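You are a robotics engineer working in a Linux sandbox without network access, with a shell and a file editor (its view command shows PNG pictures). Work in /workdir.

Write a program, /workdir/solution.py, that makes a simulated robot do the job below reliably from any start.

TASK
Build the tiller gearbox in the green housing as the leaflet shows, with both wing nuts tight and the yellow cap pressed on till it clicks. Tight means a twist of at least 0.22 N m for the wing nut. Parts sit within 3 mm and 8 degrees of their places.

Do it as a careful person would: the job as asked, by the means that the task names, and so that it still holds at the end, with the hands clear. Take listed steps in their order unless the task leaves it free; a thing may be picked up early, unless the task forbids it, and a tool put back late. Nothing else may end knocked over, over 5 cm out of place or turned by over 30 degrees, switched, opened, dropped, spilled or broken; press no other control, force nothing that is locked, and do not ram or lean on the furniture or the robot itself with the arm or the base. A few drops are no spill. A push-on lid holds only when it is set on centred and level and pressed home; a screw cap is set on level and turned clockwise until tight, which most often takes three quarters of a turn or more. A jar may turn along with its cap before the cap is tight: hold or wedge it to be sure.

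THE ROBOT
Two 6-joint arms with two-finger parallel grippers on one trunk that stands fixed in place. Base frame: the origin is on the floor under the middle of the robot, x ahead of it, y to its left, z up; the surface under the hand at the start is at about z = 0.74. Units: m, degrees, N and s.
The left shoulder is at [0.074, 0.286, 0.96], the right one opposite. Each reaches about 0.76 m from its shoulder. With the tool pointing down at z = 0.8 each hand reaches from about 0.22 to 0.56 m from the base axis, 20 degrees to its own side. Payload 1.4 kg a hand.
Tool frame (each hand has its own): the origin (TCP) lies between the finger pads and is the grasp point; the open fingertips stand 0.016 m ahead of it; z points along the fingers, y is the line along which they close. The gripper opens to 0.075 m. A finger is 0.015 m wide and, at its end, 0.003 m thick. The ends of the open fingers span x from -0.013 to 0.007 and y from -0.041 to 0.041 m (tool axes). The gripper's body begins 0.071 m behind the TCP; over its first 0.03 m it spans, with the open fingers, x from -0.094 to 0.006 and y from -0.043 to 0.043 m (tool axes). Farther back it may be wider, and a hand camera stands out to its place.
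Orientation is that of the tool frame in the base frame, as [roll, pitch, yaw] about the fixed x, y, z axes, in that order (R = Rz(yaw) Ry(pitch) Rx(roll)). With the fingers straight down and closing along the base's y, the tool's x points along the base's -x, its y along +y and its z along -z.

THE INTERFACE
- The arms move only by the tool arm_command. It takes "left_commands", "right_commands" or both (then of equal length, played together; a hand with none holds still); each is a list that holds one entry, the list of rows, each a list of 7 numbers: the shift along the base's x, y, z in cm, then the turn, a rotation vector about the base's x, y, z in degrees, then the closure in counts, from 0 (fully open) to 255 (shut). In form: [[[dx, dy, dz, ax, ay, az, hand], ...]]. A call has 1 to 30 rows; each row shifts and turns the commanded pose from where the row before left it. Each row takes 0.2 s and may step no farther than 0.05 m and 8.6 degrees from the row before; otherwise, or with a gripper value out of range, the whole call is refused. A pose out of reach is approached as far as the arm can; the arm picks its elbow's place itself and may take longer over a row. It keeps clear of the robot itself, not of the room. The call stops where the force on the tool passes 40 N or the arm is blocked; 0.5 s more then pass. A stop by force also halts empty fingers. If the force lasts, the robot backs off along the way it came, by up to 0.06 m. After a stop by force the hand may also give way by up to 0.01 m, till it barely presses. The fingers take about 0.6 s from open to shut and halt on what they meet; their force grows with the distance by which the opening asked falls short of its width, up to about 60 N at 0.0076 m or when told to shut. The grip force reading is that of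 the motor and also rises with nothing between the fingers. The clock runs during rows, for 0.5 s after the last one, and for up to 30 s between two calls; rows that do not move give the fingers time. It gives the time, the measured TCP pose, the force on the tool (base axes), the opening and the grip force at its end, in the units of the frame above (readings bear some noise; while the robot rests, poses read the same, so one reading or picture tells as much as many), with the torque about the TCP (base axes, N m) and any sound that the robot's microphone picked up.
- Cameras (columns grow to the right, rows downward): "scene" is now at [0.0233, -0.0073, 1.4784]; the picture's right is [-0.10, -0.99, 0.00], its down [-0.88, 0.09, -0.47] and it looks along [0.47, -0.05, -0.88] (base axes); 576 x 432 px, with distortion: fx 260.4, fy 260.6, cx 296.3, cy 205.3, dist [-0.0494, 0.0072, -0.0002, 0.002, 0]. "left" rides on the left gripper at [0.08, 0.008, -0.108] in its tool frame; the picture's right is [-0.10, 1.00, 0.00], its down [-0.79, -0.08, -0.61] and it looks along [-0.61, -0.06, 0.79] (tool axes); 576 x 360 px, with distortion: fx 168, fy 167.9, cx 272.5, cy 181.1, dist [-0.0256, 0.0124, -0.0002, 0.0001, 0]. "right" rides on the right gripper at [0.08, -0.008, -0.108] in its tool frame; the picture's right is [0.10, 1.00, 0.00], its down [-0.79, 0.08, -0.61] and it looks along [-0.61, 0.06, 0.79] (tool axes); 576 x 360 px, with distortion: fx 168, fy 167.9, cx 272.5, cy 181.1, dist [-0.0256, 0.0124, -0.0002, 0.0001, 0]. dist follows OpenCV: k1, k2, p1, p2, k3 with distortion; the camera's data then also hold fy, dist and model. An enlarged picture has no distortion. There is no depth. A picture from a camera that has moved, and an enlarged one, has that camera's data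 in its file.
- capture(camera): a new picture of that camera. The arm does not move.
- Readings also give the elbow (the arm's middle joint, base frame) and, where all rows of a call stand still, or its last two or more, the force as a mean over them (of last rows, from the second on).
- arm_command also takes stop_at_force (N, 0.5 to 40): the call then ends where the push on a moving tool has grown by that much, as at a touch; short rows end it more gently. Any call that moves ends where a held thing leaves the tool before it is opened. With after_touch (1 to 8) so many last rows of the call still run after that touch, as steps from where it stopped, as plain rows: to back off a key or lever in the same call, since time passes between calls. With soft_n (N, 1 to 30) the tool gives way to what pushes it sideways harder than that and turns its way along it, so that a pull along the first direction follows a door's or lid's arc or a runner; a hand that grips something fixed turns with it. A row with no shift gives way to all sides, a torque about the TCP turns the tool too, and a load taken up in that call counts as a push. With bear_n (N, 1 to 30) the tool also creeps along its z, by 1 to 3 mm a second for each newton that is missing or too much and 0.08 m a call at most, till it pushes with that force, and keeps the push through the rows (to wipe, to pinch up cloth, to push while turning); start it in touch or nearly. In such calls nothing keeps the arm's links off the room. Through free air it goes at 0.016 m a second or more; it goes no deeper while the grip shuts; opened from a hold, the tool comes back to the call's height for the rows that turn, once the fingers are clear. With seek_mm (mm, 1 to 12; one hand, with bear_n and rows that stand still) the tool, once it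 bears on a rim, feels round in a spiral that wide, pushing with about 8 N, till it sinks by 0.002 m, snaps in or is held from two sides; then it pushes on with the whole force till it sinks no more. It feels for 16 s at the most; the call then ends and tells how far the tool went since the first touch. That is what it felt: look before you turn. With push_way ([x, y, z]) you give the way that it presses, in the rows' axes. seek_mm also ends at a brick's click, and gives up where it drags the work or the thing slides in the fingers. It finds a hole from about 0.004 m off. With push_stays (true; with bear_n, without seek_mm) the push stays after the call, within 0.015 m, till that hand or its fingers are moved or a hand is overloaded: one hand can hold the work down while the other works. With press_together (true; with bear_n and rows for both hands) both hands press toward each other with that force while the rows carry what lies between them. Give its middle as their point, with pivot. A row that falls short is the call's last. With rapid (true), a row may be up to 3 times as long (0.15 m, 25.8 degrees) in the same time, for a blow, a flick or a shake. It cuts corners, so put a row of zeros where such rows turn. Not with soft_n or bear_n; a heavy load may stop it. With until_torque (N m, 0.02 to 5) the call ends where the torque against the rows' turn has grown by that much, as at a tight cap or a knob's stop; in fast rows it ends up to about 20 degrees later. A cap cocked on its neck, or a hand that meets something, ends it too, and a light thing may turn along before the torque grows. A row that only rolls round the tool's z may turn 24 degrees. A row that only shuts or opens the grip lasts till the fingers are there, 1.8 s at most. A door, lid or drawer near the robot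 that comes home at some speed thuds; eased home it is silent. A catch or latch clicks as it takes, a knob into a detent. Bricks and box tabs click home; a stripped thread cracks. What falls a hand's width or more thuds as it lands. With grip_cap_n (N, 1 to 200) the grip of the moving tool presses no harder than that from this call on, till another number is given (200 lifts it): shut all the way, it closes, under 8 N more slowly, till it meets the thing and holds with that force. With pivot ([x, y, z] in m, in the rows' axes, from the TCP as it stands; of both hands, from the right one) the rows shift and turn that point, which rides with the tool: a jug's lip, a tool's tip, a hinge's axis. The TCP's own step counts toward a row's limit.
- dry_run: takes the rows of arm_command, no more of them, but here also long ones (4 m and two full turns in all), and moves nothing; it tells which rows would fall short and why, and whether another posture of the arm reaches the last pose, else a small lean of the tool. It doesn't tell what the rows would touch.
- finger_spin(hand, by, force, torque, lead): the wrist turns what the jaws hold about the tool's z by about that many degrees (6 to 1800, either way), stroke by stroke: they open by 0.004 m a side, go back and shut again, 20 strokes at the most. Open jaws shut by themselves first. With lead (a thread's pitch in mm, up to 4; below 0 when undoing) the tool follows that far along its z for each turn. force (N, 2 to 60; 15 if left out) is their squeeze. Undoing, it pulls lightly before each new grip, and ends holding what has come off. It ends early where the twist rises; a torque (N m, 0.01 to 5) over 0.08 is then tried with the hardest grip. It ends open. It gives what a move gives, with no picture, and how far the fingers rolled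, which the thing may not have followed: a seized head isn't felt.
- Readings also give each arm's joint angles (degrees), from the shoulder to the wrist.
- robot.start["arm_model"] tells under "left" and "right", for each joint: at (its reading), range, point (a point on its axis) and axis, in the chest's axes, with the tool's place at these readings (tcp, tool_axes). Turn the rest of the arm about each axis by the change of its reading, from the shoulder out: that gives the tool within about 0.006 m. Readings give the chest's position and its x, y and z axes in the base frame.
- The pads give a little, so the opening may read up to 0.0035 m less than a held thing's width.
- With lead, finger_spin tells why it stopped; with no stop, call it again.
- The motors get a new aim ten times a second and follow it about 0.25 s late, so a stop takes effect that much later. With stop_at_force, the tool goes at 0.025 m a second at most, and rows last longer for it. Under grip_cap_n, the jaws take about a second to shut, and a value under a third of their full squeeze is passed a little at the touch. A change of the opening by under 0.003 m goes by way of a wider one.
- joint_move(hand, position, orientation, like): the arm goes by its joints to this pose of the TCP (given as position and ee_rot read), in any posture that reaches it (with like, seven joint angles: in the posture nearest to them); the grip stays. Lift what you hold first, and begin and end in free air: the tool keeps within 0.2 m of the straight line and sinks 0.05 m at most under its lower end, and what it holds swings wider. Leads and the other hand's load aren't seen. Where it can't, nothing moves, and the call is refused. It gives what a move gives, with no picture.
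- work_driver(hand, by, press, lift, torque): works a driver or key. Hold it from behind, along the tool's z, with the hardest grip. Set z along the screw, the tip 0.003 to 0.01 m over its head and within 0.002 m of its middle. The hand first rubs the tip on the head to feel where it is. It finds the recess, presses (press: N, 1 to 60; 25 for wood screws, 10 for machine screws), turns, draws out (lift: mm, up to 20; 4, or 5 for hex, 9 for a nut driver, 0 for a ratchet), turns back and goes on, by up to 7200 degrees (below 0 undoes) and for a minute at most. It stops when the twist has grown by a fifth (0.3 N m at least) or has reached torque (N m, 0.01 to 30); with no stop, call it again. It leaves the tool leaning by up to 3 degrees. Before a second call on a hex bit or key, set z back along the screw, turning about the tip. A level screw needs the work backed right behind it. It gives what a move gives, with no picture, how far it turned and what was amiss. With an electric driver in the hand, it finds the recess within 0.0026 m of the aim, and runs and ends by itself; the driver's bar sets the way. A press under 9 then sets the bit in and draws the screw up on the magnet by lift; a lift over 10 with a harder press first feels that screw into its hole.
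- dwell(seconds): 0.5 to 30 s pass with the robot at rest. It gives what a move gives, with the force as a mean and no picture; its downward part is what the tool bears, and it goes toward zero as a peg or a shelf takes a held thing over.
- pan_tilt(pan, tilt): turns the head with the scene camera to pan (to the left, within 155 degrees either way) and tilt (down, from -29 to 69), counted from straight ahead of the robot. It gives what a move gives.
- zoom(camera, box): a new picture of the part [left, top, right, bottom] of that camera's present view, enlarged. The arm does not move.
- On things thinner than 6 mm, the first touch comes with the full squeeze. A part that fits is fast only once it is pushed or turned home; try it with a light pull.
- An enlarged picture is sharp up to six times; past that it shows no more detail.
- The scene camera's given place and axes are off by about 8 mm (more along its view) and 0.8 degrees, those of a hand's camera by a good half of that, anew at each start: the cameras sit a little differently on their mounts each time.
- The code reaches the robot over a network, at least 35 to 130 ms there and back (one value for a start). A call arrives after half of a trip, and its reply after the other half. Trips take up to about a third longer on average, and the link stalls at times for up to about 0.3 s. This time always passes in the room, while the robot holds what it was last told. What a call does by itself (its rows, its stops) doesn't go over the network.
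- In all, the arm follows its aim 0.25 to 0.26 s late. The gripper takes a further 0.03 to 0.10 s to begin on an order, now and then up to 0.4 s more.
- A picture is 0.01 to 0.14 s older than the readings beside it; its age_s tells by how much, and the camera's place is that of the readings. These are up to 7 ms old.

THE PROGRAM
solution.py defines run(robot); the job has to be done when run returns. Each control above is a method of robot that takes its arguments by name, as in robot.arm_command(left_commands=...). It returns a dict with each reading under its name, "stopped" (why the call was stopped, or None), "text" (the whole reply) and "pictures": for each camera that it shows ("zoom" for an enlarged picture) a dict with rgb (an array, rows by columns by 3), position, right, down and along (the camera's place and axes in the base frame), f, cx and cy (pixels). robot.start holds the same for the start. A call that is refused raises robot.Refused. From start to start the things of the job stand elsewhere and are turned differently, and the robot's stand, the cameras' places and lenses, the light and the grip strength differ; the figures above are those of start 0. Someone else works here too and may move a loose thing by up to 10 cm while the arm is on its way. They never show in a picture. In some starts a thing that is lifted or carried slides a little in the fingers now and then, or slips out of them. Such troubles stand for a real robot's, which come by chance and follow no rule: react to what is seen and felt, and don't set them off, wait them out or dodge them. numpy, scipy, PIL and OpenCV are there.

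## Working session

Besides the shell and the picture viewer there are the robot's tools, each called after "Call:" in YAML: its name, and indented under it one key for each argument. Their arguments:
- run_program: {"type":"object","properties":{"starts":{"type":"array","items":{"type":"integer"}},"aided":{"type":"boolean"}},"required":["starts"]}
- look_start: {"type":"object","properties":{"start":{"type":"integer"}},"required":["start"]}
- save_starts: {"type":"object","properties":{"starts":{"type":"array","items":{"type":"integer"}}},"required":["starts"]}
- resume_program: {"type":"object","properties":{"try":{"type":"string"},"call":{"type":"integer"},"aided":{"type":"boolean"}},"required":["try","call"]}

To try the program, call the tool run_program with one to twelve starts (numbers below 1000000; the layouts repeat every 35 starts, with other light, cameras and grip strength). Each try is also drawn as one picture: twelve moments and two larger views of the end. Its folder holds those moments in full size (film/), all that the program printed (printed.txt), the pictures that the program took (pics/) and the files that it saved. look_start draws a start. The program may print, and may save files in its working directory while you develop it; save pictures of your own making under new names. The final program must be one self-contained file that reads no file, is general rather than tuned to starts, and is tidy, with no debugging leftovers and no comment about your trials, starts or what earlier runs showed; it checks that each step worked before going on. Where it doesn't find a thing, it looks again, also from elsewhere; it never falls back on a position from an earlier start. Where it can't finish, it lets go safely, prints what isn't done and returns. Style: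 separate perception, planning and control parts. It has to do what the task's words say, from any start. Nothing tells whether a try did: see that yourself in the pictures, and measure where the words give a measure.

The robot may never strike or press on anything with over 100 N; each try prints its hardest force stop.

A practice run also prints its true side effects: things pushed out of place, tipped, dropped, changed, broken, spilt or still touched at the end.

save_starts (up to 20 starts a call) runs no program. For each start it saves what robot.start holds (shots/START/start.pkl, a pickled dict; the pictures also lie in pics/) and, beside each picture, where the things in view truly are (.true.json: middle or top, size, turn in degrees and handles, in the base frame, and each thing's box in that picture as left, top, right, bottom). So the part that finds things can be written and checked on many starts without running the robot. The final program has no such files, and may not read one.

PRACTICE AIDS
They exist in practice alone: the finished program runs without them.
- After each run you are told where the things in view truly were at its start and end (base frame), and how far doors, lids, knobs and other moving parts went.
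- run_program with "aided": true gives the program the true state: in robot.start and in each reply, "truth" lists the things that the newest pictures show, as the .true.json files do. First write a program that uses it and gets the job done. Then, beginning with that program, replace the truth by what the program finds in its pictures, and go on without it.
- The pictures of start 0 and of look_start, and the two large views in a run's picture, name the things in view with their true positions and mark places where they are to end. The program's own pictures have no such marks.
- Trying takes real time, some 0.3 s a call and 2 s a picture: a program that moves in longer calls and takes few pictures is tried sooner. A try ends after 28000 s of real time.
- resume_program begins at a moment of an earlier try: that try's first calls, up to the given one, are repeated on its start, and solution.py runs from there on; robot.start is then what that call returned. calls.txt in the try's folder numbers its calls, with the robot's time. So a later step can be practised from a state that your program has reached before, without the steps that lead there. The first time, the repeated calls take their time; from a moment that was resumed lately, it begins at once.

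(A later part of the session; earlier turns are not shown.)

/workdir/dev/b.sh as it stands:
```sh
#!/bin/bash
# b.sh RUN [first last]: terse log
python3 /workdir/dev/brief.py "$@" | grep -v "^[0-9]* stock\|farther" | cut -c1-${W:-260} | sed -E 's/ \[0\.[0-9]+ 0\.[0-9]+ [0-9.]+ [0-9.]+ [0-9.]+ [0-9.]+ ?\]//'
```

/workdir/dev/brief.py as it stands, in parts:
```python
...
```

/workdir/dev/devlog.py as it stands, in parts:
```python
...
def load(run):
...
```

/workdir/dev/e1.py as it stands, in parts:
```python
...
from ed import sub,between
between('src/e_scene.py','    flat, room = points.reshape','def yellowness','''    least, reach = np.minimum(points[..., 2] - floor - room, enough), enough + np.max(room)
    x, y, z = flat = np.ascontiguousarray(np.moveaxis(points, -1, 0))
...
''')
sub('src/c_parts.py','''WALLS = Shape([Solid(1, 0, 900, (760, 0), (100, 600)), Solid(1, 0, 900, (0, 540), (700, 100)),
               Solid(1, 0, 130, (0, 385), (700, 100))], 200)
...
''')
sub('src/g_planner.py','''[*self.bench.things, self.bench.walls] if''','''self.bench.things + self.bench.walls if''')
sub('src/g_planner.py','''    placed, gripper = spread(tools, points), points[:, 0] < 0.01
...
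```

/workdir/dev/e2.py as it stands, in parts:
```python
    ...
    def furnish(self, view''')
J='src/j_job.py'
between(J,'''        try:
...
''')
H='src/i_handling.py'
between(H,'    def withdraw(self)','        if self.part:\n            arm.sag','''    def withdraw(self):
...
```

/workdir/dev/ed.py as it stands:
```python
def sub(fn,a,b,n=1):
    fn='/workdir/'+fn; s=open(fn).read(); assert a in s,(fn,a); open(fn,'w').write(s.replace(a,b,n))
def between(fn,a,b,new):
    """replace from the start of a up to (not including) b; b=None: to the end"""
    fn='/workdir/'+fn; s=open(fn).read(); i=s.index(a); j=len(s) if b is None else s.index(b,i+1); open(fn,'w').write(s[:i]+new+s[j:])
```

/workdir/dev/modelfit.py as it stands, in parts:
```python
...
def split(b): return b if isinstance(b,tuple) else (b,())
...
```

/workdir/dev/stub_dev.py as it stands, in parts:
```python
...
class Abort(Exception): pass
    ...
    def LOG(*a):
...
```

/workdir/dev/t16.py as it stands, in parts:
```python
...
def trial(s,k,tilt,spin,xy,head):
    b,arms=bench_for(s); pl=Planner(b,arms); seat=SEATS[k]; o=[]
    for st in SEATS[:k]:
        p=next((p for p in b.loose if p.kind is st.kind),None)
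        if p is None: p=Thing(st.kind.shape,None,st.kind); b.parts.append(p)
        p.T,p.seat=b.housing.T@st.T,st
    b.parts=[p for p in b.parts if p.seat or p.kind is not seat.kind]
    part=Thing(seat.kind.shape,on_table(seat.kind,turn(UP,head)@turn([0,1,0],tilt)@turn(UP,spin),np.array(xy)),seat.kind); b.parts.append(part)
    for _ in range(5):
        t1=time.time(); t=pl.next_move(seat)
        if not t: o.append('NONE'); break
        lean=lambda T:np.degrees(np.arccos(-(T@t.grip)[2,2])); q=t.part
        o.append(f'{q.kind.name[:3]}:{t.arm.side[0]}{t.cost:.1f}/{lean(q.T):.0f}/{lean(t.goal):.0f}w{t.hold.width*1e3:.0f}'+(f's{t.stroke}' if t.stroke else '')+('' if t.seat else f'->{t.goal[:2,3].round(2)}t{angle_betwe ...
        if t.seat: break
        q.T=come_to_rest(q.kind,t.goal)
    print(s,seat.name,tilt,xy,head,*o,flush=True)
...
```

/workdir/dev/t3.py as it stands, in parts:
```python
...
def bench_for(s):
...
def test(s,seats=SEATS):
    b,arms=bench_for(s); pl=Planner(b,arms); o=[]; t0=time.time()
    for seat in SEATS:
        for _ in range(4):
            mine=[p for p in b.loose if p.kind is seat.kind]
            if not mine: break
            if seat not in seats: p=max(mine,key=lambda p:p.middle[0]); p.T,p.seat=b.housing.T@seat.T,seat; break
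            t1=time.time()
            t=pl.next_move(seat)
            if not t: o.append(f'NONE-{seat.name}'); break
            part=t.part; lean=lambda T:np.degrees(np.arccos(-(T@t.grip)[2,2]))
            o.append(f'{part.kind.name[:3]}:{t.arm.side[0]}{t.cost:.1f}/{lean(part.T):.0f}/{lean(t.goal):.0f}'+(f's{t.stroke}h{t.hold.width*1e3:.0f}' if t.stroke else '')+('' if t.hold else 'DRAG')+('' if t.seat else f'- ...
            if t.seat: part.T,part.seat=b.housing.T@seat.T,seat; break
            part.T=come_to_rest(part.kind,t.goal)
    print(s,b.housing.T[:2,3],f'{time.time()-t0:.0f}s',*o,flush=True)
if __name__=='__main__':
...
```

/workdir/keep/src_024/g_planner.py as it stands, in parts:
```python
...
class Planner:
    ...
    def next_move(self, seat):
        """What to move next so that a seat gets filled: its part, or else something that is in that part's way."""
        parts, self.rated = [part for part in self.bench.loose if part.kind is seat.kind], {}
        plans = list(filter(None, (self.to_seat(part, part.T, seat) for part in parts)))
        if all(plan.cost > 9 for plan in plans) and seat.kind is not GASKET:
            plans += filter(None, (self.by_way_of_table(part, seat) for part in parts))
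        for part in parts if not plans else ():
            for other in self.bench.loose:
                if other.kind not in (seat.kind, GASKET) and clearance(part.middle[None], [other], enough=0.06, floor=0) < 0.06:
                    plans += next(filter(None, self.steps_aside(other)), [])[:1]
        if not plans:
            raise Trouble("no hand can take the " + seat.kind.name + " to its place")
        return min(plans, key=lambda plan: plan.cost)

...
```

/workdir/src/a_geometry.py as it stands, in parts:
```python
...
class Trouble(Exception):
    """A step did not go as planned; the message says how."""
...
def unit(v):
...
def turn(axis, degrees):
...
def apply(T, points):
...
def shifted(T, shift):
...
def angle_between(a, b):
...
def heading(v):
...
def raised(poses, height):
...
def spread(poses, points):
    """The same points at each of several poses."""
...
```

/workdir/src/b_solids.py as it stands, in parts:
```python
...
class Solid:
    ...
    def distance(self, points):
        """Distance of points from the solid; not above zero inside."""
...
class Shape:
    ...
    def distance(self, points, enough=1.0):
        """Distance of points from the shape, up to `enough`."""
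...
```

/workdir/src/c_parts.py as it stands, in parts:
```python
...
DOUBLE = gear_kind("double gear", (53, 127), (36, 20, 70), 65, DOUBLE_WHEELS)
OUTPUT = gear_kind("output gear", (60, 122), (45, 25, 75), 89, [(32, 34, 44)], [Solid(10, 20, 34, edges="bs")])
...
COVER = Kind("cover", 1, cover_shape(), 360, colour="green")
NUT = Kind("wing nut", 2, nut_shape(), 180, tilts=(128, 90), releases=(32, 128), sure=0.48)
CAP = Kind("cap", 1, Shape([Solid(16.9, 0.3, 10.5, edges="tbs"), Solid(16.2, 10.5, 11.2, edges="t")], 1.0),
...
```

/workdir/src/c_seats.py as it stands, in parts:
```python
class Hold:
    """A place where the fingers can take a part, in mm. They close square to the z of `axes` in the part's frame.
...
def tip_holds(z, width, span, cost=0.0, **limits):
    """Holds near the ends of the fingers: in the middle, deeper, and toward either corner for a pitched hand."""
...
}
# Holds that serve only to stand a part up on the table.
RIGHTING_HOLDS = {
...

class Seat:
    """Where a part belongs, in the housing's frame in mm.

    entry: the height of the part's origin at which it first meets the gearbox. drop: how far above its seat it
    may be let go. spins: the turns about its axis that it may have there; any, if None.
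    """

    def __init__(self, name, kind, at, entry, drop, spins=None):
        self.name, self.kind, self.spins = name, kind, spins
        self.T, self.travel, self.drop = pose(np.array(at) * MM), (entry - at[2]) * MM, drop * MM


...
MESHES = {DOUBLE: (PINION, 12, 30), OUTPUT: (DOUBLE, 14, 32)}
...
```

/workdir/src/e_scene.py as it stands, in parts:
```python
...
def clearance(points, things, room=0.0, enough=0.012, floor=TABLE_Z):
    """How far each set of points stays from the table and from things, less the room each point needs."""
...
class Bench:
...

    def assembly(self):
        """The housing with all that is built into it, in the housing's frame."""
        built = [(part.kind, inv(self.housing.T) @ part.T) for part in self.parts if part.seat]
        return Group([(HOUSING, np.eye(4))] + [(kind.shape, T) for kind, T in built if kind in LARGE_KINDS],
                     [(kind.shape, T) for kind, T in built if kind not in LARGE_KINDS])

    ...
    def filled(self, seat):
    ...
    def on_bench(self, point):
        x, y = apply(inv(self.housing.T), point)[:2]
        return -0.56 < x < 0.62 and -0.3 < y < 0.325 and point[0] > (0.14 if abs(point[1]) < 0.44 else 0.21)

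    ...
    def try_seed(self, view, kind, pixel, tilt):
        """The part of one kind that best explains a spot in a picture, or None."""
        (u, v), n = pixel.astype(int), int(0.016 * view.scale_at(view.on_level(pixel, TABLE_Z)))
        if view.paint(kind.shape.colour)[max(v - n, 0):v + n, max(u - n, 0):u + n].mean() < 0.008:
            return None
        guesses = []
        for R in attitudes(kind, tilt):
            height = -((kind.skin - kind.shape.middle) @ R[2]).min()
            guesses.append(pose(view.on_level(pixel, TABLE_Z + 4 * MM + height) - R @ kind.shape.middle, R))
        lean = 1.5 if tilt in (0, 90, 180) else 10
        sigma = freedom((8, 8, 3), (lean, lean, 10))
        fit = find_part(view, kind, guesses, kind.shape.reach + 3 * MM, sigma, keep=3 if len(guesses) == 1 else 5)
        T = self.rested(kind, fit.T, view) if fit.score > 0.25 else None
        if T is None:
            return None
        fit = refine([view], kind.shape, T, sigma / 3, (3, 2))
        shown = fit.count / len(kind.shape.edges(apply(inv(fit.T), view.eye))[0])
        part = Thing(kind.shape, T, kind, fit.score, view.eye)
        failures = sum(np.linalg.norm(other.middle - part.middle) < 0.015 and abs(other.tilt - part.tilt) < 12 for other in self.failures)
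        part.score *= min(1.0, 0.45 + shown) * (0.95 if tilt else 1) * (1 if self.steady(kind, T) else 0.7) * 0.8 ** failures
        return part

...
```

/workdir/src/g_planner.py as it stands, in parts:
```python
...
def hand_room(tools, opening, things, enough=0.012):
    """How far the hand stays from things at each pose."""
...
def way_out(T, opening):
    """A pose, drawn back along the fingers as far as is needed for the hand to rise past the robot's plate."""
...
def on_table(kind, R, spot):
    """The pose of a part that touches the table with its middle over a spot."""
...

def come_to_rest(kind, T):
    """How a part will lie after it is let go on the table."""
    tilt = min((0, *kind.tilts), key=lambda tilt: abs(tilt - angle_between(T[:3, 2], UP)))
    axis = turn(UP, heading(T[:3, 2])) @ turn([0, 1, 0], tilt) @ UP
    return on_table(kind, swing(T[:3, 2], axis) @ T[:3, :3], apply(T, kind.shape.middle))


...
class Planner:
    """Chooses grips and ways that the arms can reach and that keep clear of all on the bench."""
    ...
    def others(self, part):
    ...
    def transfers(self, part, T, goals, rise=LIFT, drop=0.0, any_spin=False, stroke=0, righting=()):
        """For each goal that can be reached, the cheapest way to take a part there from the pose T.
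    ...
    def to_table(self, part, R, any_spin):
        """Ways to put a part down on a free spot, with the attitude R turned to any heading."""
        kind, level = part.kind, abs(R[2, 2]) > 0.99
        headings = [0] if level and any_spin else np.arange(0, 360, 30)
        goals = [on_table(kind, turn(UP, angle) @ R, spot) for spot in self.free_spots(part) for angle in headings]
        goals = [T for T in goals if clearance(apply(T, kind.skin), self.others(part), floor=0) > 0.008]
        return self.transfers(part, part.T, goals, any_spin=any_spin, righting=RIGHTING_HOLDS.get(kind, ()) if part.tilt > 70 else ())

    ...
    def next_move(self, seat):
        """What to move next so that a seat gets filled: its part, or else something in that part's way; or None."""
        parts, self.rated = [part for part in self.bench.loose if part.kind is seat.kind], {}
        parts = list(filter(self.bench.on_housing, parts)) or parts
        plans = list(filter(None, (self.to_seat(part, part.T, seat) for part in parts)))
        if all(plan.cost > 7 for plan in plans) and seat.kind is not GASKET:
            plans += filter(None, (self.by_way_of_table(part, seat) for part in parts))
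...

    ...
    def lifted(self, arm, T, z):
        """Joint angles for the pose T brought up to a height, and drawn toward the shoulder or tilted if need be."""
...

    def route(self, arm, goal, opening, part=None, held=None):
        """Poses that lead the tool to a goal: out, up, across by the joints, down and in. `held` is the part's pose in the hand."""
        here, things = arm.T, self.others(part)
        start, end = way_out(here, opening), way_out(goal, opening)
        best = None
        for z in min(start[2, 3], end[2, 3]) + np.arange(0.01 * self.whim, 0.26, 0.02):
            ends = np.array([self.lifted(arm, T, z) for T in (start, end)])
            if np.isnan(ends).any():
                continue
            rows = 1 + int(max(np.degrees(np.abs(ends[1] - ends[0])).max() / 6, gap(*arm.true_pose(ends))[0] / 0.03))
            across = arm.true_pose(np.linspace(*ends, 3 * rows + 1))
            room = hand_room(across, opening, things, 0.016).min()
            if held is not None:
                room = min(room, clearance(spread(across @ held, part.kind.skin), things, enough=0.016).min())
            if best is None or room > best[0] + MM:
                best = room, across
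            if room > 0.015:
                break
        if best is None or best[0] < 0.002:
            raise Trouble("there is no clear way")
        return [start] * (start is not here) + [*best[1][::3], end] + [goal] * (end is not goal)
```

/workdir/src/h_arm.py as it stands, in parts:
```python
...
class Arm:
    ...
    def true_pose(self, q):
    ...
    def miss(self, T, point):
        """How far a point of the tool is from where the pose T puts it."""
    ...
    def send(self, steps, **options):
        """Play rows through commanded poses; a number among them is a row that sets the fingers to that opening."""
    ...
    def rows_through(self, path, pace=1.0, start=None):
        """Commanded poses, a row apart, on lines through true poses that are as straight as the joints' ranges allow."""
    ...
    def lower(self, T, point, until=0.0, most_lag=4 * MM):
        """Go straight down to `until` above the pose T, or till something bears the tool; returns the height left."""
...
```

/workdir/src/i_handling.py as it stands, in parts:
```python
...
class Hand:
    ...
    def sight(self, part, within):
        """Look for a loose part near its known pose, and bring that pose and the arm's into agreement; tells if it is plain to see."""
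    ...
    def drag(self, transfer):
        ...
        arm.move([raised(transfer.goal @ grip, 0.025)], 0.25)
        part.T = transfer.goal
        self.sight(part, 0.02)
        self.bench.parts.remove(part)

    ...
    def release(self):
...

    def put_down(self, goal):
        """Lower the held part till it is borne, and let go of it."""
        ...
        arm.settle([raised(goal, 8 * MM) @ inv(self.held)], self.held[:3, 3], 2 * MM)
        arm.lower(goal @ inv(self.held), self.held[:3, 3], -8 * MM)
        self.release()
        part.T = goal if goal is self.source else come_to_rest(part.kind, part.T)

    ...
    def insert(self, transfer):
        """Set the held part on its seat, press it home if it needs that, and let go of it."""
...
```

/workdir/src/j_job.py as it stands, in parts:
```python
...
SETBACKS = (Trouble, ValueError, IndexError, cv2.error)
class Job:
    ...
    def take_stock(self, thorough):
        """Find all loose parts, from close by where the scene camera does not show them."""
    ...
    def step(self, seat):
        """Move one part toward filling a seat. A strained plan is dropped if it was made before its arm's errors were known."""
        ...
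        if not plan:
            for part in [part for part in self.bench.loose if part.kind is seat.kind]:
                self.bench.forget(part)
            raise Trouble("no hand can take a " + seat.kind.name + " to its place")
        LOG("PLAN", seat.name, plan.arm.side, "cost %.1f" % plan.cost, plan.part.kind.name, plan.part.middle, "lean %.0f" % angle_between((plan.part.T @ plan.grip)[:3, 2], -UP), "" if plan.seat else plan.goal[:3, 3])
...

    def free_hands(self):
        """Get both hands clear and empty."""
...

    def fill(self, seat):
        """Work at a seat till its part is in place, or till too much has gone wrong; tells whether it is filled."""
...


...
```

```bash
cd /workdir && W=200 dev/b.sh 047_start56 | grep -v scanned | sed -n '/PLAN double/,$p' | head -70; grep -l "left the tool" runs/*/out.txt runs/*/printed.txt | xargs grep -c "left the tool"
```

```text
146 179s PLAN double gear right cost 2.3 double gear [0.364 -0.364 0.782] lean 24 
149 find double gear 0.71 385 [-2.6 -1.6 -2.2 -0.1 0.1 0.2] ~[-0.8 1.1 0.5] ~[0.5 -0.3 0.8]
152 gripped 11.7 of 11.9
155 held double gear 0.69 332 [0 0.3 1.3 -1.2 -0.9 -2.2]
157 held double gear 0.64 332 [0.5 -0.1 -0.6 0 0.1 0]
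158 fix 0.79 618 [1.2 1.5 2.3 0.4 -0.1 0] ~[6.4 1.7 5.2] ~[5.3 0.9 5.5] ~[2.4 2 3.4] ~[2.1 2.9 4.3]
163 held double gear 0.64 332 [0.1 0 -0.3 0 0 0]
164 fix 0.79 600 [-0.6 -0.1 -0.2 -0.1 0.1 0] v11.4/13.1[0.9 0.6] v7.7/6.1[-0.8 0.9] v0.6/-0.9[0.1 0.6]
169 fix 0.79 623 [-0.3 -0.1 0 0 0.2 0.]
169 check 0.72 378 [-0.2 -0.7 0.5 0.2 -0.4 0.]
169 small wheel [0.43, 0.43, 0.43, 0.29, 0.48, 0.49] 244
169 211s PLAN output gear right cost 3.8 output gear [0.595 -0.093 0.785] lean 35 
171 find output gear 0.57 450 [2.8 -0.4 -1.3 0.1 -0.7 -0.1]
173 find output gear 0.58 450 [0.5 0.1 0.4 -0.1 -0.1 0.] ~[0.7 0.8 4.1] ~[-0.2 -0.3 -2.5]
176 gripped 11.4 of 11.9
179 held output gear 0.58 417 [1 0.3 -0.1 0 -0.1 0.1]
180 HEARD None stopped in row 8 (right hand): the held thing left the tool; the commanded pose is now the
180 TROUBLE output gear the arm was stopped: stopped in row 8 (right hand): the held thing left the tool; the commanded pose is now the measured one
199 248s PLAN output gear left cost 25.7 output gear [0.709 -0.056 0.768] lean 64 [0.664 -0.066 0.79]
201 find output gear 0.54 463 [0.1 -1.6 6.3 -1.2 -6.8 -0.5] ~[0.8 -0.7 2.6] v0.0/-3.6[-1 1.] v-2.0/-10.6[-2.8 -0.2]
207 find output gear 0.08 451 [1.8 -42.9 6.1 -4.1 -4.6 7.9]
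207 TROUBLE output gear the output gear is not where it was seen
226 289s PLAN output gear right cost 29.0 output gear [0.693 -0.074 0.767] lean 55 [0.371 -0.476 0.751]
228 find output gear 0.54 455 [-0.2 1.5 2.7 0.1 -0.8 0.]
230 find output gear 0.56 447 [-0.9 0.8 1.5 0.2 -0.2 0.1] ~[-1.6 -3.2 -10.4] ~[-3.4 -1.1 -4.9] ~[-2.4 0.8 -3.3] ~[1.1 -0.8 2.5]
235 gripped 66.6 of 66.5
238 held output gear 0.61 430 [-3.7 -3.2 6.6 3.3 2.2 4.]
239 HEARD None stopped in row 23 (right hand): the held thing left the tool; the commanded pose is now th
239 TROUBLE output gear the arm was stopped: stopped in row 23 (right hand): the held thing left the tool; the commanded pose is now the measured one
260 confirm output gear [0.38 -0.463 0.773] t48 0.45 0.43
260 confirm output gear [0.38 -0.463 0.773] t48 0.45 0.43
260 confirm output gear [0.38 -0.463 0.773] t48 0.45 0.43
260 confirm output gear [0.38 -0.463 0.773] t48 0.45 0.43
260 confirm output gear [0.38 -0.463 0.773] t48 0.45 0.43
260 confirm output gear [0.38 -0.463 0.773] t48 0.45 0.43
260 confirm output gear [0.38 -0.463 0.773] t48 0.45 0.42
260 confirm output gear [0.38 -0.463 0.773] t48 0.45 0.42
260 confirm output gear [0.38 -0.463 0.773] t48 0.45 0.43
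260 confirm output gear [0.38 -0.463 0.773] t48 0.45 0.42
260 confirm output gear [0.38 -0.463 0.773] t48 0.45 0.43
260 confirm output gear [0.38 -0.463 0.773] t48 0.45 0.42
260 confirm output gear [0.38 -0.463 0.773] t48 0.45 0.42
260 confirm output gear [0.38 -0.463 0.773] t48 0.45 0.43
260 confirm output gear [0.38 -0.463 0.773] t48 0.45 0.43
260 confirm output gear [0.38 -0.463 0.773] t48 0.45 0.42
260 confirm output gear [0.38 -0.464 0.772] t49 0.42 0.43
260 confirm output gear [0.38 -0.463 0.772] t51 0.37 0.40
260 406s PLAN output gear right cost 8.9 output gear [0.38 -0.463 0.773] lean 29 
262 find output gear 0.71 382 [-2 -4.9 -2.2 -1 0.2 0.1]
264 find output gear 0.69 361 [1.5 0.1 1.2 0.2 -0.2 0.2] ~[-8.6 3.7 -7.2] ~[-3.1 0.1 -2.3] ~[-2 -0.1 -1.1] ~[0.5 0.2 0.]
269 gripped 11.7 of 11.9
272 held output gear 0.64 295 [1.9 0.3 0.5 -1.3 0.3 2.7]
273 HEARD thud stopped in row 11 (right hand): the held thing left the tool; the commanded pose is now th
273 TROUBLE output gear the arm was stopped: stopped in row 11 (right hand): the held thing left the tool; the commanded pose is now the measured one
274 HEARD thud, thud None
334 TROUBLE output gear no hand can take a output gear to its place
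392 TROUBLE output gear no hand can take a output gear to its place
452 TROUBLE output gear no hand can take a output gear to its place
495 Traceback (most recent call last):
runs/032_start19/out.txt:2
runs/032_start7/out.txt:1
runs/043_start19/out.txt:2
runs/046_start21/out.txt:4
runs/047_start56/out.txt:6
runs/032_start19/printed.txt:1
runs/032_start7/printed.txt:1
runs/041_start19/printed.txt:1
runs/043_start19/printed.txt:1
runs/046_start21/printed.txt:2
runs/047_start56/printed.txt:3
```

View /workdir/runs/047_start56/film.png

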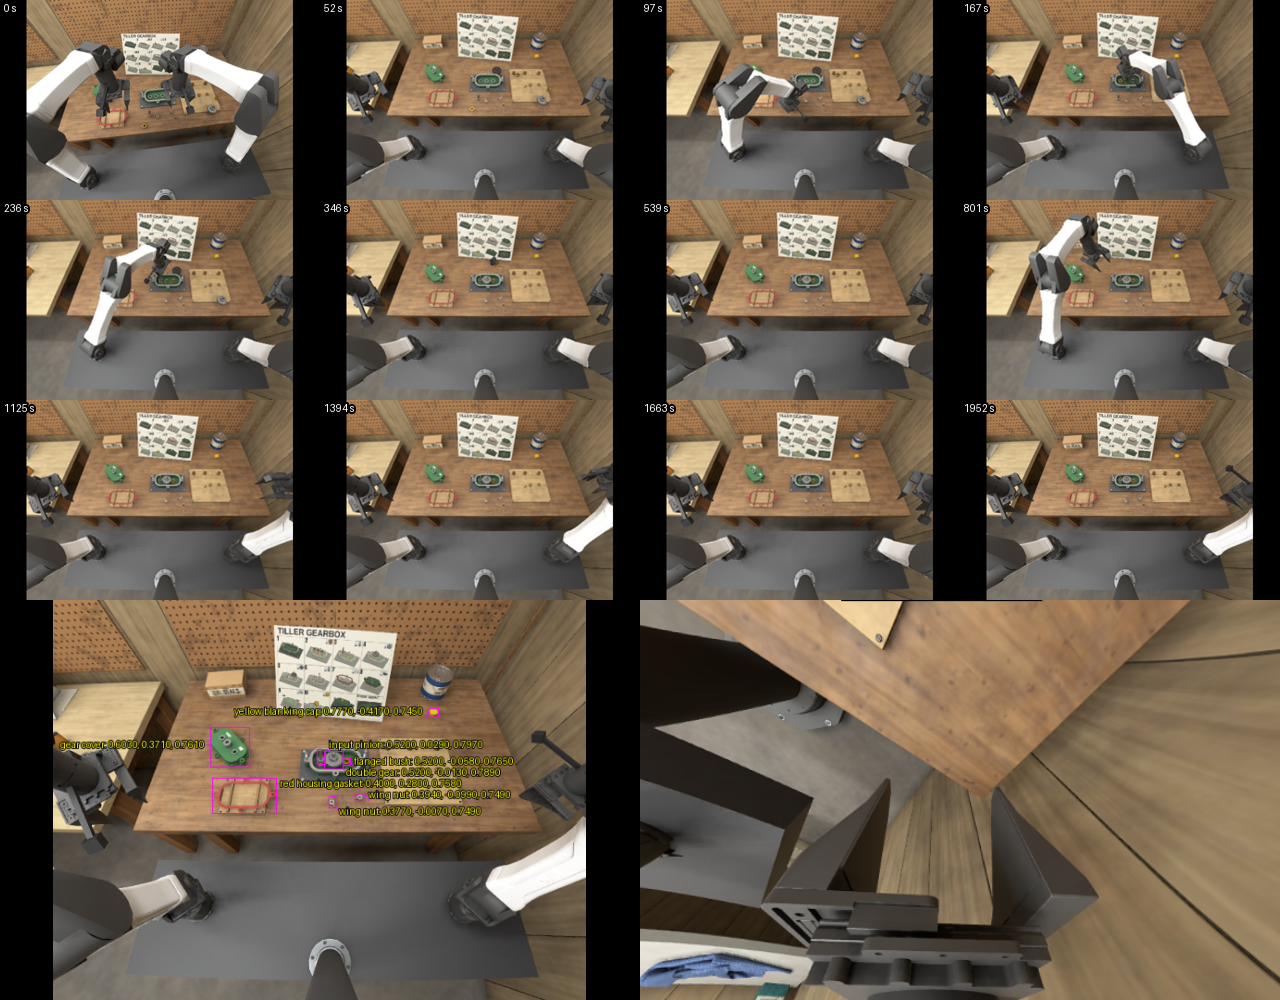

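```bash
cd /workdir && cat > dev/t23.py <<'EOF'
from vis import *
for run in ('032_start19','032_start7','043_start19','046_start21','047_start56'):
    L=load('/workdir/runs/'+run)
    for k,(n,name,kw,r,dt) in enumerate(L):
        if r.get('stopped') and 'left the tool' in r['stopped']:
            side='left' if 'left_commands' in kw else 'right'; rows=np.array(kw[side+'_commands'][0]); prev=[e for e in L[:k] if side+'_position' in e[3]][-1][3]
            row=int(r['stopped'].split('row ')[1].split()[0])
            print(run,n,side,'t %.1f->%.1f'%(prev['t'],r['t']),'row',row,'of',len(rows),'from',prev[side+'_position'],'to',r[side+'_position'],'w %.1f->%.1f'%(prev[side+'_gripper_width']*1e3,r[side+'_gripper_width']*1e3),'grip',prev[side+'_grip_force'],r[side+'_grip_force'],'F',r[side+'_ft_force'])
            print('    cm',np.linalg.norm(rows[:row+1,:3],axis=1).round(1),'\n    dz',rows[:row+1,2].round(1),'\n   deg',np.linalg.norm(rows[:row+1,3:6],axis=1).round(0),set(rows[:,6]))
print(L[180][3]['text'][:900])
EOF
python3 dev/t23.py; grep -B3 "left the tool" runs/032_start19/out.txt runs/032_start7/out.txt runs/043_start19/out.txt | grep "held " | grep -v left.the| cut -c1-120; cat runs/041_start19/printed.txt | head -3; cat runs/044_start21/printed.txt | head
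```

```text
032_start19 45 left t 82.7->85.2 row 8 of 30 from [0.2948, 0.3108, 0.7987] to [0.3033, 0.2884, 0.8629] w 7.8->0.0 grip 55.1 41.9 F [1.6, 0.3, 0.4]
    cm [3.  3.  0.6 0.6 0.6 0.6 0.6 0.6 0.6] 
    dz [3.  3.  0.1 0.1 0.1 0.1 0.1 0.1 0.1] 
   deg [0. 0. 5. 5. 5. 5. 5. 5. 5.] {np.float64(255.0)}
032_start7 190 left t 380.2->383.4 row 12 of 30 from [0.3696, 0.0843, 0.83] to [0.4026, 0.1831, 0.8731] w 15.4->0.1 grip 52.8 39.6 F [1.6, 0.4, 1.3]
    cm [0.8 1.4 1.4 1.4 1.4 1.4 1.4 1.4 1.4 1.4 1.4 1.4 1.4] 
    dz [-0.8  0.1  0.1  0.1  0.   0.   0.   0.   0.   0.   0.  -0.  -0. ] 
   deg [1. 4. 4. 4. 4. 4. 4. 4. 4. 4. 4. 4. 4.] {np.float64(255.0)}
043_start19 179 right t 366.1->368.7 row 8 of 21 from [0.4158, -0.3334, 0.8537] to [0.4231, -0.2491, 0.9218] w 11.5->0.0 grip 54.7 38.1 F [1.0, -0.3, 0.7]
    cm [2.9 2.9 2.1 2.1 2.2 2.2 2.2 2.2 2.2] 
    dz [2.9 2.9 0.  0.  0.  0.  0.  0.  0. ] 
   deg [0. 0. 3. 3. 3. 3. 3. 3. 3.] {np.float64(255.0)}
046_start21 74 right t 117.6->120.4 row 11 of 22 from [0.4494, -0.4274, 0.8024] to [0.5166, -0.2934, 0.8661] w 24.5->0.0 grip 59.0 44.0 F [3.6, 0.1, 0.1]
    cm [2.9 2.9 2.  2.  2.1 2.2 2.3 2.3 2.4 2.5 2.6 2.6] 
    dz [ 2.9  2.9  0.   0.   0.   0.   0.   0.  -0.  -0.  -0.  -0. ] 
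   deg [0. 0. 3. 3. 3. 3. 3. 3. 3. 3. 3. 3.] {np.float64(255.0)}
046_start21 166 right t 314.0->316.5 row 9 of 30 from [0.3486, -0.4693, 0.7988] to [0.3692, -0.4476, 0.8819] w 23.4->0.0 grip 57.9 41.9 F [0.1, -1.0, -0.4]
    cm [3.9 3.9 0.6 0.6 0.6 0.6 0.6 0.6 0.6 0.6] 
    dz [3.9 3.9 0.1 0.1 0.  0.  0.  0.  0.  0. ] 
   deg [0. 0. 4. 4. 4. 4. 4. 4. 4. 4.] {np.float64(255.0)}
047_start56 180 right t 294.6->296.9 row 8 of 14 from [0.5925, -0.0948, 0.8303] to [0.5626, -0.0754, 0.8906] w 11.4->0.0 grip 58.1 40.8 F [-2.4, -0.3, 0.2]
    cm [2.1 2.1 1.1 1.  1.  0.9 0.9 0.8 0.7] 
    dz [ 2.   2.  -0.2 -0.1 -0.1 -0.1 -0.  -0.   0. ] 
   deg [1. 1. 6. 6. 6. 5. 5. 5. 5.] {np.float64(255.0)}
047_start56 239 right t 382.3->388.1 row 23 of 23 from [0.6847, -0.0772, 0.7841] to [0.3541, -0.4639, 0.8202] w 66.6->0.2 grip 57.9 42.8 F [-0.4, 0.0, 0.2]
    cm [3.1 3.  3.1 3.1 3.1 3.1 3.1 3.1 3.1 3.  3.  3.  3.  3.  3.  3.  3.  2.9 2.9 2.9 2.6 2.6 0. ] 
    dz [ 2.8  2.8 -0.6 -0.6 -0.5 -0.5 -0.4 -0.3 -0.2 -0.2 -0.1 -0.   0.1  0.2  0.2  0.3  0.4  0.5  0.5  0.6 -2.6 -2.6  0. ] 
   deg [2. 2. 6. 6. 6. 6. 6. 6. 6. 6. 6. 6. 6. 6. 5. 5. 5. 5. 5. 5. 0. 0. 0.] {np.float64(255.0)}
047_start56 273 right t 455.8->458.8 row 11 of 21 from [0.3622, -0.4654, 0.8156] to [0.4979, -0.3481, 0.9352] w 11.7->0.0 grip 57.6 44.3 F [3.5, -1.9, 0.6]
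    cm [3.1 3.1 3.1 2.5 2.6 2.7 2.8 2.9 3.  3.1 3.2 3.3] 
    dz [ 3.1  3.1  3.1  0.4  0.3  0.3  0.2  0.1  0.1  0.  -0.  -0.1] 
   deg [1. 1. 1. 6. 6. 6. 6. 6. 6. 6. 6. 6.] {np.float64(255.0)}
t: 296.9
left_position: [0.2185, 0.4318, 1.0319]
left_ee_rot: [178.3, 18.4, -144.7]
left_ft_force: [0.5, 0.3, -0.5]
left_ft_torque: [0.0, -0.02, -0.01]
left_gripper_width: 0.0188
left_grip_force: 0.0
left_joint angles: [-38.6, -20.3, 0.0, 108.9, 73.0, 90.6, -3.1]
left_elbow: [0.0039, 0.2545, 1.2061]
right_position: [0.5626, -0.0754, 0.8906]
right_ee_rot: [176.8, 27.4, 179.5]
right_ft_force: [-2.4, -0.3, 0.2]
right_ft_torque: [0.0, 0.04, -0.04]
right_gripper_width: 0.0
right_grip_force: 40.8
right_joint angles: [24.9, 51.9, 0.0, 51.4, 50.4, 98.4, 22.6]
right_elbow: [0.2646, -0.2061, 1.1238]
right joints allow a turn about the tool's z of: [90.0, -140.0]
chest position: [0.0, 0.0001, 0.9598]
chest axes: [[1.0, 0.0, 0.0], [0.0, 1.0, 0.0], [0.0, 0.0, 1.0]]
head pan, tilt: [-0.1, 62.0]
stopped in row 8 (right hand): the held thing left the tool; the commanded pose is now the measured one
runs/032_start19/out.txt-  44  115s held gasket 0.78 285 [-2.3  0.  -0.1 -0.3 -0.1  0.1]
runs/043_start19/out.txt- 178  333s held output gear 0.65 356 [-0.4  0.3  0.4 -0.1 -0.1  0.1]
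At the input bush: the arm was stopped: stopped in row 8 (left hand): the held thing left the tool; the commanded pose is now the measured one.
At the output bush: the fingers missed the bush.
While getting clear: the arm fell short of a pose.
At the far dowel: the far dowel is not on its seat.
At the far dowel: the dowel is not where it was seen.
At the near dowel: no hand can take a dowel to its place.
At the near dowel: the fingers missed the dowel.
At the near dowel: the arm fell short of a pose.
At the near dowel: the fingers missed the dowel.
At the near dowel: the dowel is not where it was seen.
At the near dowel: no hand can take a dowel to its place.
At the near dowel: the fingers missed the dowel.
At the near dowel: the dowel is not where it was seen.
```

```bash
cd /workdir && cat dev/drop.py; python3 - <<'EOF'
import sys; sys.path.insert(0,'dev')
from ed import *
between('src/g_planner.py','    def route(self',None,'''    def route(self, arm, goal, opening, part=None, held=None):
        """Poses that lead the tool to a goal: out, up, across by the joints, down and in.

        `held` is the pose of a part in the hand. That is carried no higher than the things that it passes call for.
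        """
        here, things = arm.T, self.others(part)
        start, end = way_out(here, opening), way_out(goal, opening)
        ways, rooms, rows = [], [], 0
        for z in min(start[2, 3], end[2, 3]) + np.arange(0.005 * self.whim, 0.26, 0.02):
            ends = np.array([self.lifted(arm, T, z) for T in (start, end)])
            if np.isnan(ends).any():
                continue
            rows = rows or 1 + int(max(np.degrees(np.abs(ends[1] - ends[0])).max() / 6, gap(*arm.true_pose(ends))[0] / 0.03))
            across = arm.true_pose(np.linspace(*ends, 3 * rows + 1))
            room = hand_room(across, opening, things, 0.021)
            ways.append(across[::3])
            rooms.append(np.minimum(room, clearance(spread(across @ held, part.kind.skin), things, enough=0.021)) if part else room)
            if rooms[-1].min() > 0.015:
                break
        top = max(range(len(ways)), key=lambda k: rooms[k].min() - 0.5 * MM * k, default=None)
        if top is None or rooms[top].min() < 0.002:
            raise Trouble("there is no clear way")
        needed = np.max([min(k + 1, top) * ((room < 0.02) | (part is None)) for k, room in enumerate(rooms)], axis=0)
        across = [ways[k][row] for row, k in enumerate(ndimage.maximum_filter1d(needed, 13)[::3])]
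        return [start] * (start is not here) + [*across, end] + [goal] * (end is not goal)
''')
sub('src/i_handling.py','''        part.T = transfer.goal
        self.sight(part, 0.02)
        self.bench.parts.remove(part)''','''        self.bench.parts.remove(part)''')
sub('src/i_handling.py','''        arm.lower(goal @ inv(self.held), self.held[:3, 3], -8 * MM)
        self.release()''','''        left = arm.lower(goal @ inv(self.held), self.held[:3, 3], -8 * MM)
        if is_rolled(part.kind, goal):
            self.roll_upright(raised(goal, left))
        self.release()''')
sub('src/i_handling.py','''    def put_down(self''','''    def roll_upright(self, T):
        """Roll a nut that leans on its rim at the pose T over onto its face; held lightly, it turns about its wings' tips."""
        arm, pressed = self.arm, raised(T, -8 * MM) @ inv(self.held)
        try:
            arm.send([0] + arm.rows_through([pressed, shifted(pressed, -0.019 * unit(T[:3, 2] * [1, 1, 0]))], 0.08), grip_cap_n=8)
            LOG("rolled", (arm.miss(T @ inv(self.held), self.hold.pad) / MM).round(1), arm.opening, arm.force)
        finally:
            arm.send([self.hold.width + 7 * MM], grip_cap_n=200)

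    def put_down(self''')
sub('src/g_planner.py','''def come_to_rest(kind, T):
    """How a part will lie after it is let go on the table."""
    tilt = min((0, *kind.tilts), key=lambda tilt: abs(tilt - angle_between(T[:3, 2], UP)))''','''def is_rolled(kind, T):
    """Whether a part that is put down at this pose is then rolled upright; no hand can turn a fallen nut all the way."""
    return kind is NUT and abs(angle_between(T[:3, 2], UP) - NUT.releases[0]) < 1


def come_to_rest(kind, T):
    """How a part will lie after it is put down on the table."""
    tilt = 0 if is_rolled(kind, T) else min((0, *kind.tilts), key=lambda tilt: abs(tilt - angle_between(T[:3, 2], UP)))''')
sub('src/i_handling.py','come_to_rest(part.kind, part.T)','come_to_rest(part.kind, goal if is_rolled(part.kind, goal) else part.T)')
sub('src/c_parts.py','releases=(32, 128)','releases=(62, 128)')
between('src/c_seats.py','# Holds that serve only','\n\nclass Seat','''# Holds that serve only to put a fallen part down at a tilt that is a step toward standing it up.
RIGHTING_HOLDS = {
    (DOUBLE, 53): tip_holds(25, 62.5, 5, 1.0)[1::4],
    (OUTPUT, 60): tip_holds(39, 66.5, 5, 1.0)[1::4],
    (NUT, 62): tip_holds(12.7, 37.2, 1, 4.5, spins=(90, 270)),
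    (NUT, 128): [Hold((0, 6 * s, 5.45), 10.9, 2, (0.7, 3.5), (0, 180), 0.0, (-25, 25), turn([1, 0, 0], -90 * s), 3) for s in (1, -1)],
}
''')
sub('src/g_planner.py','''        return self.transfers(part, part.T, goals, any_spin=any_spin, righting=RIGHTING_HOLDS.get(kind, ()) if part.tilt > 70 else ())''','''        righting = RIGHTING_HOLDS.get((kind, round(angle_between(R[:, 2], UP))), ()) if part.tilt > 70 else ()
        return self.transfers(part, part.T, goals, any_spin=any_spin, righting=righting)''')
sub('src/e_scene.py','''.mean() < 0.008:
            return None''','''.mean() < (0.12 if kind in MESHES else 0.008):
            return None''')
between('src/j_job.py','    def fill(self','\n\ndef run','''    def search(self, kind, stale):
        """Make sure that a loose part of a kind is known, by a look round and then by a thorough one; tells whether it is."""
        def known():
            return any(part.kind is kind for part in self.bench.loose)

        if stale or not known():
            self.take_stock(kind, thorough=False)
        if not known():
            self.take_stock(kind, thorough=True)
        return known()

    def fill(self, seat):
        """Work at a seat till its part is in place, or till too much has gone wrong; tells whether it is filled."""
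        troubles, stale = 0, False
        for _ in range(20):
            self.planner.whim = 2.0 * min(troubles, 3)
            try:
                if not self.search(seat.kind, stale):
                    print(f"No {seat.kind.name} is to be seen anywhere on the bench.")
                    break
                stale = False
                self.step(seat)
            except SETBACKS as trouble:
                print(f"At the {seat.name}: {trouble}.")
                LOG("TROUBLE", seat.name, trouble)
                troubles, stale = troubles + 1, True
                self.free_hands()
            if self.bench.filled(seat) or troubles > 7:
                break
        return self.bench.filled(seat)
''')
EOF
grep -n "stock" runs/047_start56/out.txt | grep -o "output gear [^;]*;"; grep -n "scanned" runs/047_start56/out.txt | sed -n '2,24p' | cut -c1-80
```

```text
# dev only: opens the fingers part-way through a carry, to practise recovery. DROPS = {seat index: [fractions]}
_bring=Hand.bring
def bring(self,transfer):
    fr=DROPS.get(transfer.seat.name)
    if not fr: return _bring(self,transfer)
    f=fr.pop(0); arm=self.arm; seat=transfer.seat; goal=transfer.goal
    if not seat.spins: goal=goal@spun(spin_between(goal,goal@transfer.grip@self.held))
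    if f<0:
        arm.move([raised(arm.T,0.04)])
        Ts=[pose(arm.T[:3,3],turn(UP,a)@arm.T[:3,:3])@pose(rotation=turn([1,0,0],sg*-f)) for sg in (1,-1) for a in (0,30,-30,60,-60)]
        sg=arm.kinematics.slack(arm.solve(np.array(Ts))).clip(-99,15).argmax(); T=Ts[sg]
        arm.move([T],0.5); LOG('DROP tilted',sg,(arm.T@self.held)[:3,3]); arm.send([self.hold.width+0.03]); arm.send([arm.aim]*2)
        raise Trouble('test drop')
    path=self.planner.route(arm,raised(goal,seat.travel+0.011)@inv(self.held),arm.opening,self.part,self.held)
    rows=arm.rows_through(path); n=max(1,int(f*len(rows)))
    arm.send(rows[:n]); LOG('DROP',seat.name,(arm.T@self.held)[:3,3])
    arm.send([self.hold.width+0.02]); arm.send([arm.aim]*2)
    raise Trouble('test drop')
Hand.bring=bring
_put=Hand.put_down
def put_down(self,goal):
    _put(self,goal); LOG('PUT',goal[:3,3])
Hand.put_down=put_down
if globals().get('NO_SCREW'):
    def start_thread(self):
        self.hand.bring(self.transfer); LOG('AT STUD'); raise SystemError('done')
    NutTurner.start_thread=start_thread
output gear 0.63 [ 0.595 -0.093  0.785] t0;
output gear 0.46 [ 0.709 -0.056  0.768] t119;
output gear 0.46 [ 0.693 -0.074  0.767] t122;
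12:  51   65s scanned [ 0.583 -0.097  0.75 ] ['wing nut']
13:  55   72s scanned [ 0.369 -0.016  0.75 ] []
174: 260  404s scanned [ 0.38  -0.463  0.773] []
189: 294  519s scanned [0.583 0.043 0.75 ] ['output gear']
190: 297  539s scanned [ 0.583 -0.097  0.75 ] ['output gear']
191: 300  579s scanned [0.337 0.316 0.75 ] ['output gear']
192: 303  621s scanned [0.336 0.225 0.75 ] ['output gear']
193: 305  675s scanned [0.431 0.31  0.75 ] ['output gear']
194: 307  722s scanned [0.333 0.054 0.74 ] ['output gear']
195: 312  761s scanned [ 0.333 -0.146  0.74 ] ['output gear']
196: 315  781s scanned [ 0.332 -0.346  0.74 ] ['output gear']
197: 317  792s scanned [ 0.332 -0.546  0.74 ] ['output gear']
198: 321  819s scanned [0.514 0.253 0.74 ] ['output gear']
199: 324  854s scanned [0.513 0.053 0.74 ] ['output gear']
200: 327  882s scanned [ 0.513 -0.147  0.74 ] ['output gear']
201: 329  891s scanned [ 0.512 -0.347  0.74 ] ['output gear']
202: 331  901s scanned [ 0.512 -0.547  0.74 ] ['output gear']
203: 334  911s scanned [0.714 0.253 0.74 ] ['output gear']
206: 354  995s scanned [0.583 0.043 0.75 ] ['output gear']
207: 356 1013s scanned [ 0.583 -0.097  0.75 ] ['output gear']
208: 359 1039s scanned [0.337 0.316 0.75 ] ['output gear']
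209: 362 1062s scanned [ 0.377 -0.615  0.75 ] ['output gear']
210: 365 1095s scanned [0.336 0.225 0.75 ] ['output gear']
```

```bash
cd /workdir && python3 - <<'EOF'
import sys; sys.path.insert(0,'dev')
from ed import *
between('src/j_job.py','    def search(self','    def fill(self','''    def search(self, kind, stale, thorough):
        """Make sure that a loose part of a kind is known, in the end by a thorough look round; tells whether it is."""
        for all_over in (True,) if thorough else (False, True):
            if stale or not self.bench.loose_of(kind):
                self.take_stock(all_over)
            stale = False
        return bool(self.bench.loose_of(kind))

''')
sub('src/j_job.py','self.search(seat.kind, stale)','self.search(seat.kind, stale, thorough=troubles > 1)')
sub('src/j_job.py','[part for part in self.bench.loose if part.kind is seat.kind]:','self.bench.loose_of(seat.kind):')
sub('src/j_job.py','"no hand can take a "','"no hand can take the "')
sub('src/g_planner.py','[part for part in self.bench.loose if part.kind is seat.kind], {}','self.bench.loose_of(seat.kind), {}')
sub('src/e_scene.py','''    def assembly(self):''','''    def loose_of(self, kind):
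        return [part for part in self.loose if part.kind is kind]

    def assembly(self):''')
sub('src/e_scene.py','-0.3 < y < 0.325','-0.265 < y < 0.325')
EOF
python3 - <<'EOF'
import json,numpy as np
P=[]
for s in range(35):
    tr=[]
    for c in ('scene','left','right'): tr+=json.load(open(f'/workdir/shots/{s}/pics/000_{c}.true.json'))['things']
    g=np.array([t for t in tr if 'gasket' in t['name']][0]['centre'][:2])+[0.12,-0.3]
    P+=[(round(t['centre'][0]-g[0],3),s) for t in tr if 'centre' in t]
print(sorted(set(P))[:6])
EOF
cat > dev/t24.py <<'EOF'
"""fallen nuts at random places: is there a chain to the seat?"""
from t3 import *
g['LOG']=lambda *a:None
rng=np.random.default_rng(int(sys.argv[1])); kind=g[sys.argv[2]]; seat=[s for s in SEATS if s.kind is kind][0]
for k in range(int(sys.argv[3])):
    s=int(rng.choice([0,1,3,5,8,9,12,13,14])); b,arms=bench_for(s); pl=Planner(b,arms)
    for st in SEATS[:SEATS.index(seat)]:
        ps=b.loose_of(st.kind)
        if ps: ps[0].T,ps[0].seat=b.housing.T@st.T,st
    part=b.loose_of(kind)[0]; b.parts=[p for p in b.parts if p is part or p.seat or p.kind is not kind]
    while True:
        tilt=rng.choice(kind.tilts); spot=apply(b.housing.T,(rng.uniform(-0.25,0.42),rng.uniform(-0.18,0.12),0))
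        T=on_table(kind,turn(UP,rng.uniform(0,360))@turn([0,1,0],tilt)@turn(UP,70 if tilt==90 else 90),spot)
        if b.fixed[1].shape.distance(apply(inv(b.fixed[1].T),spot[None]+[0,0,0.004]))[0]<0: T=raised(T,0.009)
        if clearance(apply(T,kind.skin)+[0,0,0.002],pl.others(part))>0.001: break
    part.T=T; o=[f'{s} {spot[:2].round(2)} t{tilt} h{heading(T[:3,2]):.0f}']; t0=time.time()
    for _ in range(6):
        t=pl.next_move(seat)
        if not t: o.append('NONE'); break
        lean=lambda T:np.degrees(np.arccos(-(T@t.grip)[2,2]))
        o.append(f'{t.part.kind.name[:3]}:{t.arm.side[0]}{t.cost:.0f}/{lean(t.part.T):.0f}/{lean(t.goal):.0f}'+(f'w{t.hold.width*1e3:.0f}' if t.hold else 'DRAG')+('' if t.seat else f'->t{angle_between(t.goal[:3,2],UP):.0f}'))
        if t.seat: break
        t.part.T=come_to_rest(t.part.kind,t.goal) if t.hold else t.goal
    print(*o,f'{time.time()-t0:.0f}s',flush=True)
EOF
(python3 dev/t24.py 1 NUT 7 > /tmp/a.log 2>&1 & python3 dev/t24.py 2 NUT 7; wait; cat /tmp/a.log)
```

```text
[(np.float64(-0.212), 3), (np.float64(-0.209), 13), (np.float64(-0.206), 11), (np.float64(-0.203), 34), (np.float64(-0.202), 13), (np.float64(-0.202), 21)]
13 [ 0.4  -0.16] t128 h20 win:r20/18/48w37->t62 win:l2/10/10w16 1s
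9 [ 0.41 -0.21] t90 h54 win:r93/10/39w11->t128 win:r16/23/43w37->t62 win:l2/5/5w16 7s
3 [ 0.37 -0.17] t90 h-132 win:r93/10/39w11->t128 win:r16/28/38w37->t62 win:l2/5/5w16 6s
5 [ 0.31 -0.18] t90 h67 win:r93/15/38w11->t128 win:r17/28/38w37->t62 win:l3/5/5w37 4s
14 [ 0.57 -0.08] t128 h170 NONE 9s
9 [0.27 0.16] t90 h73 NONE 10s
8 [ 0.51 -0.01] t128 h-139 win:r75/39/39w11->t128 win:l16/28/38w37->t62 win:l2/5/5w16 5s
8 [ 0.28 -0.35] t90 h-18 win:r93/10/39w11->t128 win:r16/28/38w37->t62 win:l2/5/5w16 5s
3 [0.47 0.26] t90 h-166 win:l93/10/39w11->t128 win:l17/23/43w37->t62 win:l2/5/5w16 5s
8 [ 0.33 -0.25] t90 h163 win:r93/10/39w11->t128 win:r16/28/38w37->t62 win:l2/5/5w16 5s
3 [0.3  0.01] t90 h94 win:l93/10/39w11->t128 win:l16/28/38w37->t62 win:l2/5/5w16 5s
1 [ 0.51 -0.31] t90 h-165 win:r12/22/18w37->t62 win:l2/5/5w16 1s
14 [0.58 0.02] t128 h-174 win:l28/43/23w37->t62 win:r3/10/10w16 1s
3 [ 0.47 -0.14] t128 h-139 win:r75/38/38w11->t128 win:r17/33/33w37->t62 win:l2/5/5w16 12s
```

```bash
cd /workdir && cat > dev/opt.json <<'EOF'
{"troubles": 6, "minutes": 9, "skip": [0,1,2,3,4,5,6,7,8,9,11,12], "code": "DROPS={'left wing nut':[-80,-70,-85]}; NO_SCREW=True; exec(open('/workdir/dev/drop.py').read())"}
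EOF
```

```text
(no output)
```

Call:
run_program:
  starts: [3]

```text
start 3: the program ran to its end; ended at 232 s after 153 calls; force stops 0; side effects: gb nut1 is still touched; picture: runs/048_start3/film.png
truly, at the start (base frame, m): flanged bush middle [0.577, -0.163, 0.751], turned 148.0 degrees; flanged bush middle [0.42, -0.213, 0.76], turned -21.0 degrees; flanged bush middle [0.238, 0.105, 0.751], turned -171.0 degrees; input pinion middle [0.273, -0.276, 0.789], turned 74.0 degrees; double gear middle [0.562, 0.056, 0.772], turned -11.0 degrees; output gear middle [0.325, -0.099, 0.784], turned 46.0 degrees; dowel pin middle [0.227, 0.029, 0.752], turned 83.0 degrees; dowel pin middle [0.208, -0.032, 0.752], turned 30.0 degrees; red housing gasket middle [0.3, 0.33, 0.758], turned -90.0 degrees; gear cover middle [0.493, 0.335, 0.761], turned -106.0 degrees; wing nut middle [0.285, 0.033, 0.749], turned -97.0 degrees; wing nut middle [0.287, 0.127, 0.749], turned 48.0 degrees; yellow blanking cap middle [0.646, -0.269, 0.745], turned -89.0 degrees; gearbox leaflet middle [0.733, 0.053, 0.873], turned -86.0 degrees
truly, at the end (base frame, m): flanged bush middle [0.577, -0.163, 0.751], turned 148.0 degrees; flanged bush middle [0.42, -0.213, 0.76], turned -21.0 degrees; flanged bush middle [0.238, 0.105, 0.751], turned -171.0 degrees; input pinion middle [0.273, -0.276, 0.789], turned 74.0 degrees; double gear middle [0.562, 0.056, 0.772], turned -11.0 degrees; output gear middle [0.325, -0.099, 0.784], turned 46.0 degrees; dowel pin middle [0.227, 0.029, 0.752], turned 83.0 degrees; dowel pin middle [0.208, -0.032, 0.752], turned 30.0 degrees; red housing gasket middle [0.3, 0.33, 0.758], turned -90.0 degrees; gear cover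 middle [0.493, 0.335, 0.761], turned -106.0 degrees; wing nut middle [0.285, 0.033, 0.749], turned -97.0 degrees; wing nut middle [0.421, 0.129, 0.844], turned -105.0 degrees; yellow blanking cap middle [0.646, -0.269, 0.745], turned -89.0 degrees; gearbox leaflet middle [0.733, 0.053, 0.873], turned -86.0 degrees
At the left wing nut: the arm fell short of a pose.
At the left wing nut: the arm fell short of a pose.
While getting clear: the arm fell short of a pose.
While getting clear: the arm fell short of a pose.
While getting clear: the arm fell short of a pose.
While getting clear: the arm was stopped: stopped in row 9 (left hand): the held thing left the tool; the commanded pose is now the measured one.
At the left wing nut: the arm fell short of a pose.
 18, in <lambda>
    h.guarded(lambda: g['run'](robot))
                      ~~~~~~~~^^^^^^^
  File "/workdir/src/j_job.py", line 123, in run
    while left and job.fill(left[0]):
                   ~~~~~~~~^^^^^^^^^
  File "/workdir/src/j_job.py", line 108, in fill
    self.step(seat)
    ~~~~~~~~~^^^^^^
  File "/workdir/src/j_job.py", line 70, in step
    NutTurner(hand, plan).screw_on()
    ~~~~~~~~~~~~~~~~~~~~~~~~~~~~~~^^
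  File "/workdir/src/i_handling.py", line 488, in screw_on
    self.start_thread()
    ~~~~~~~~~~~~~~~~~^^
  File "<string>", line 26, in start_thread
SystemError: done
```

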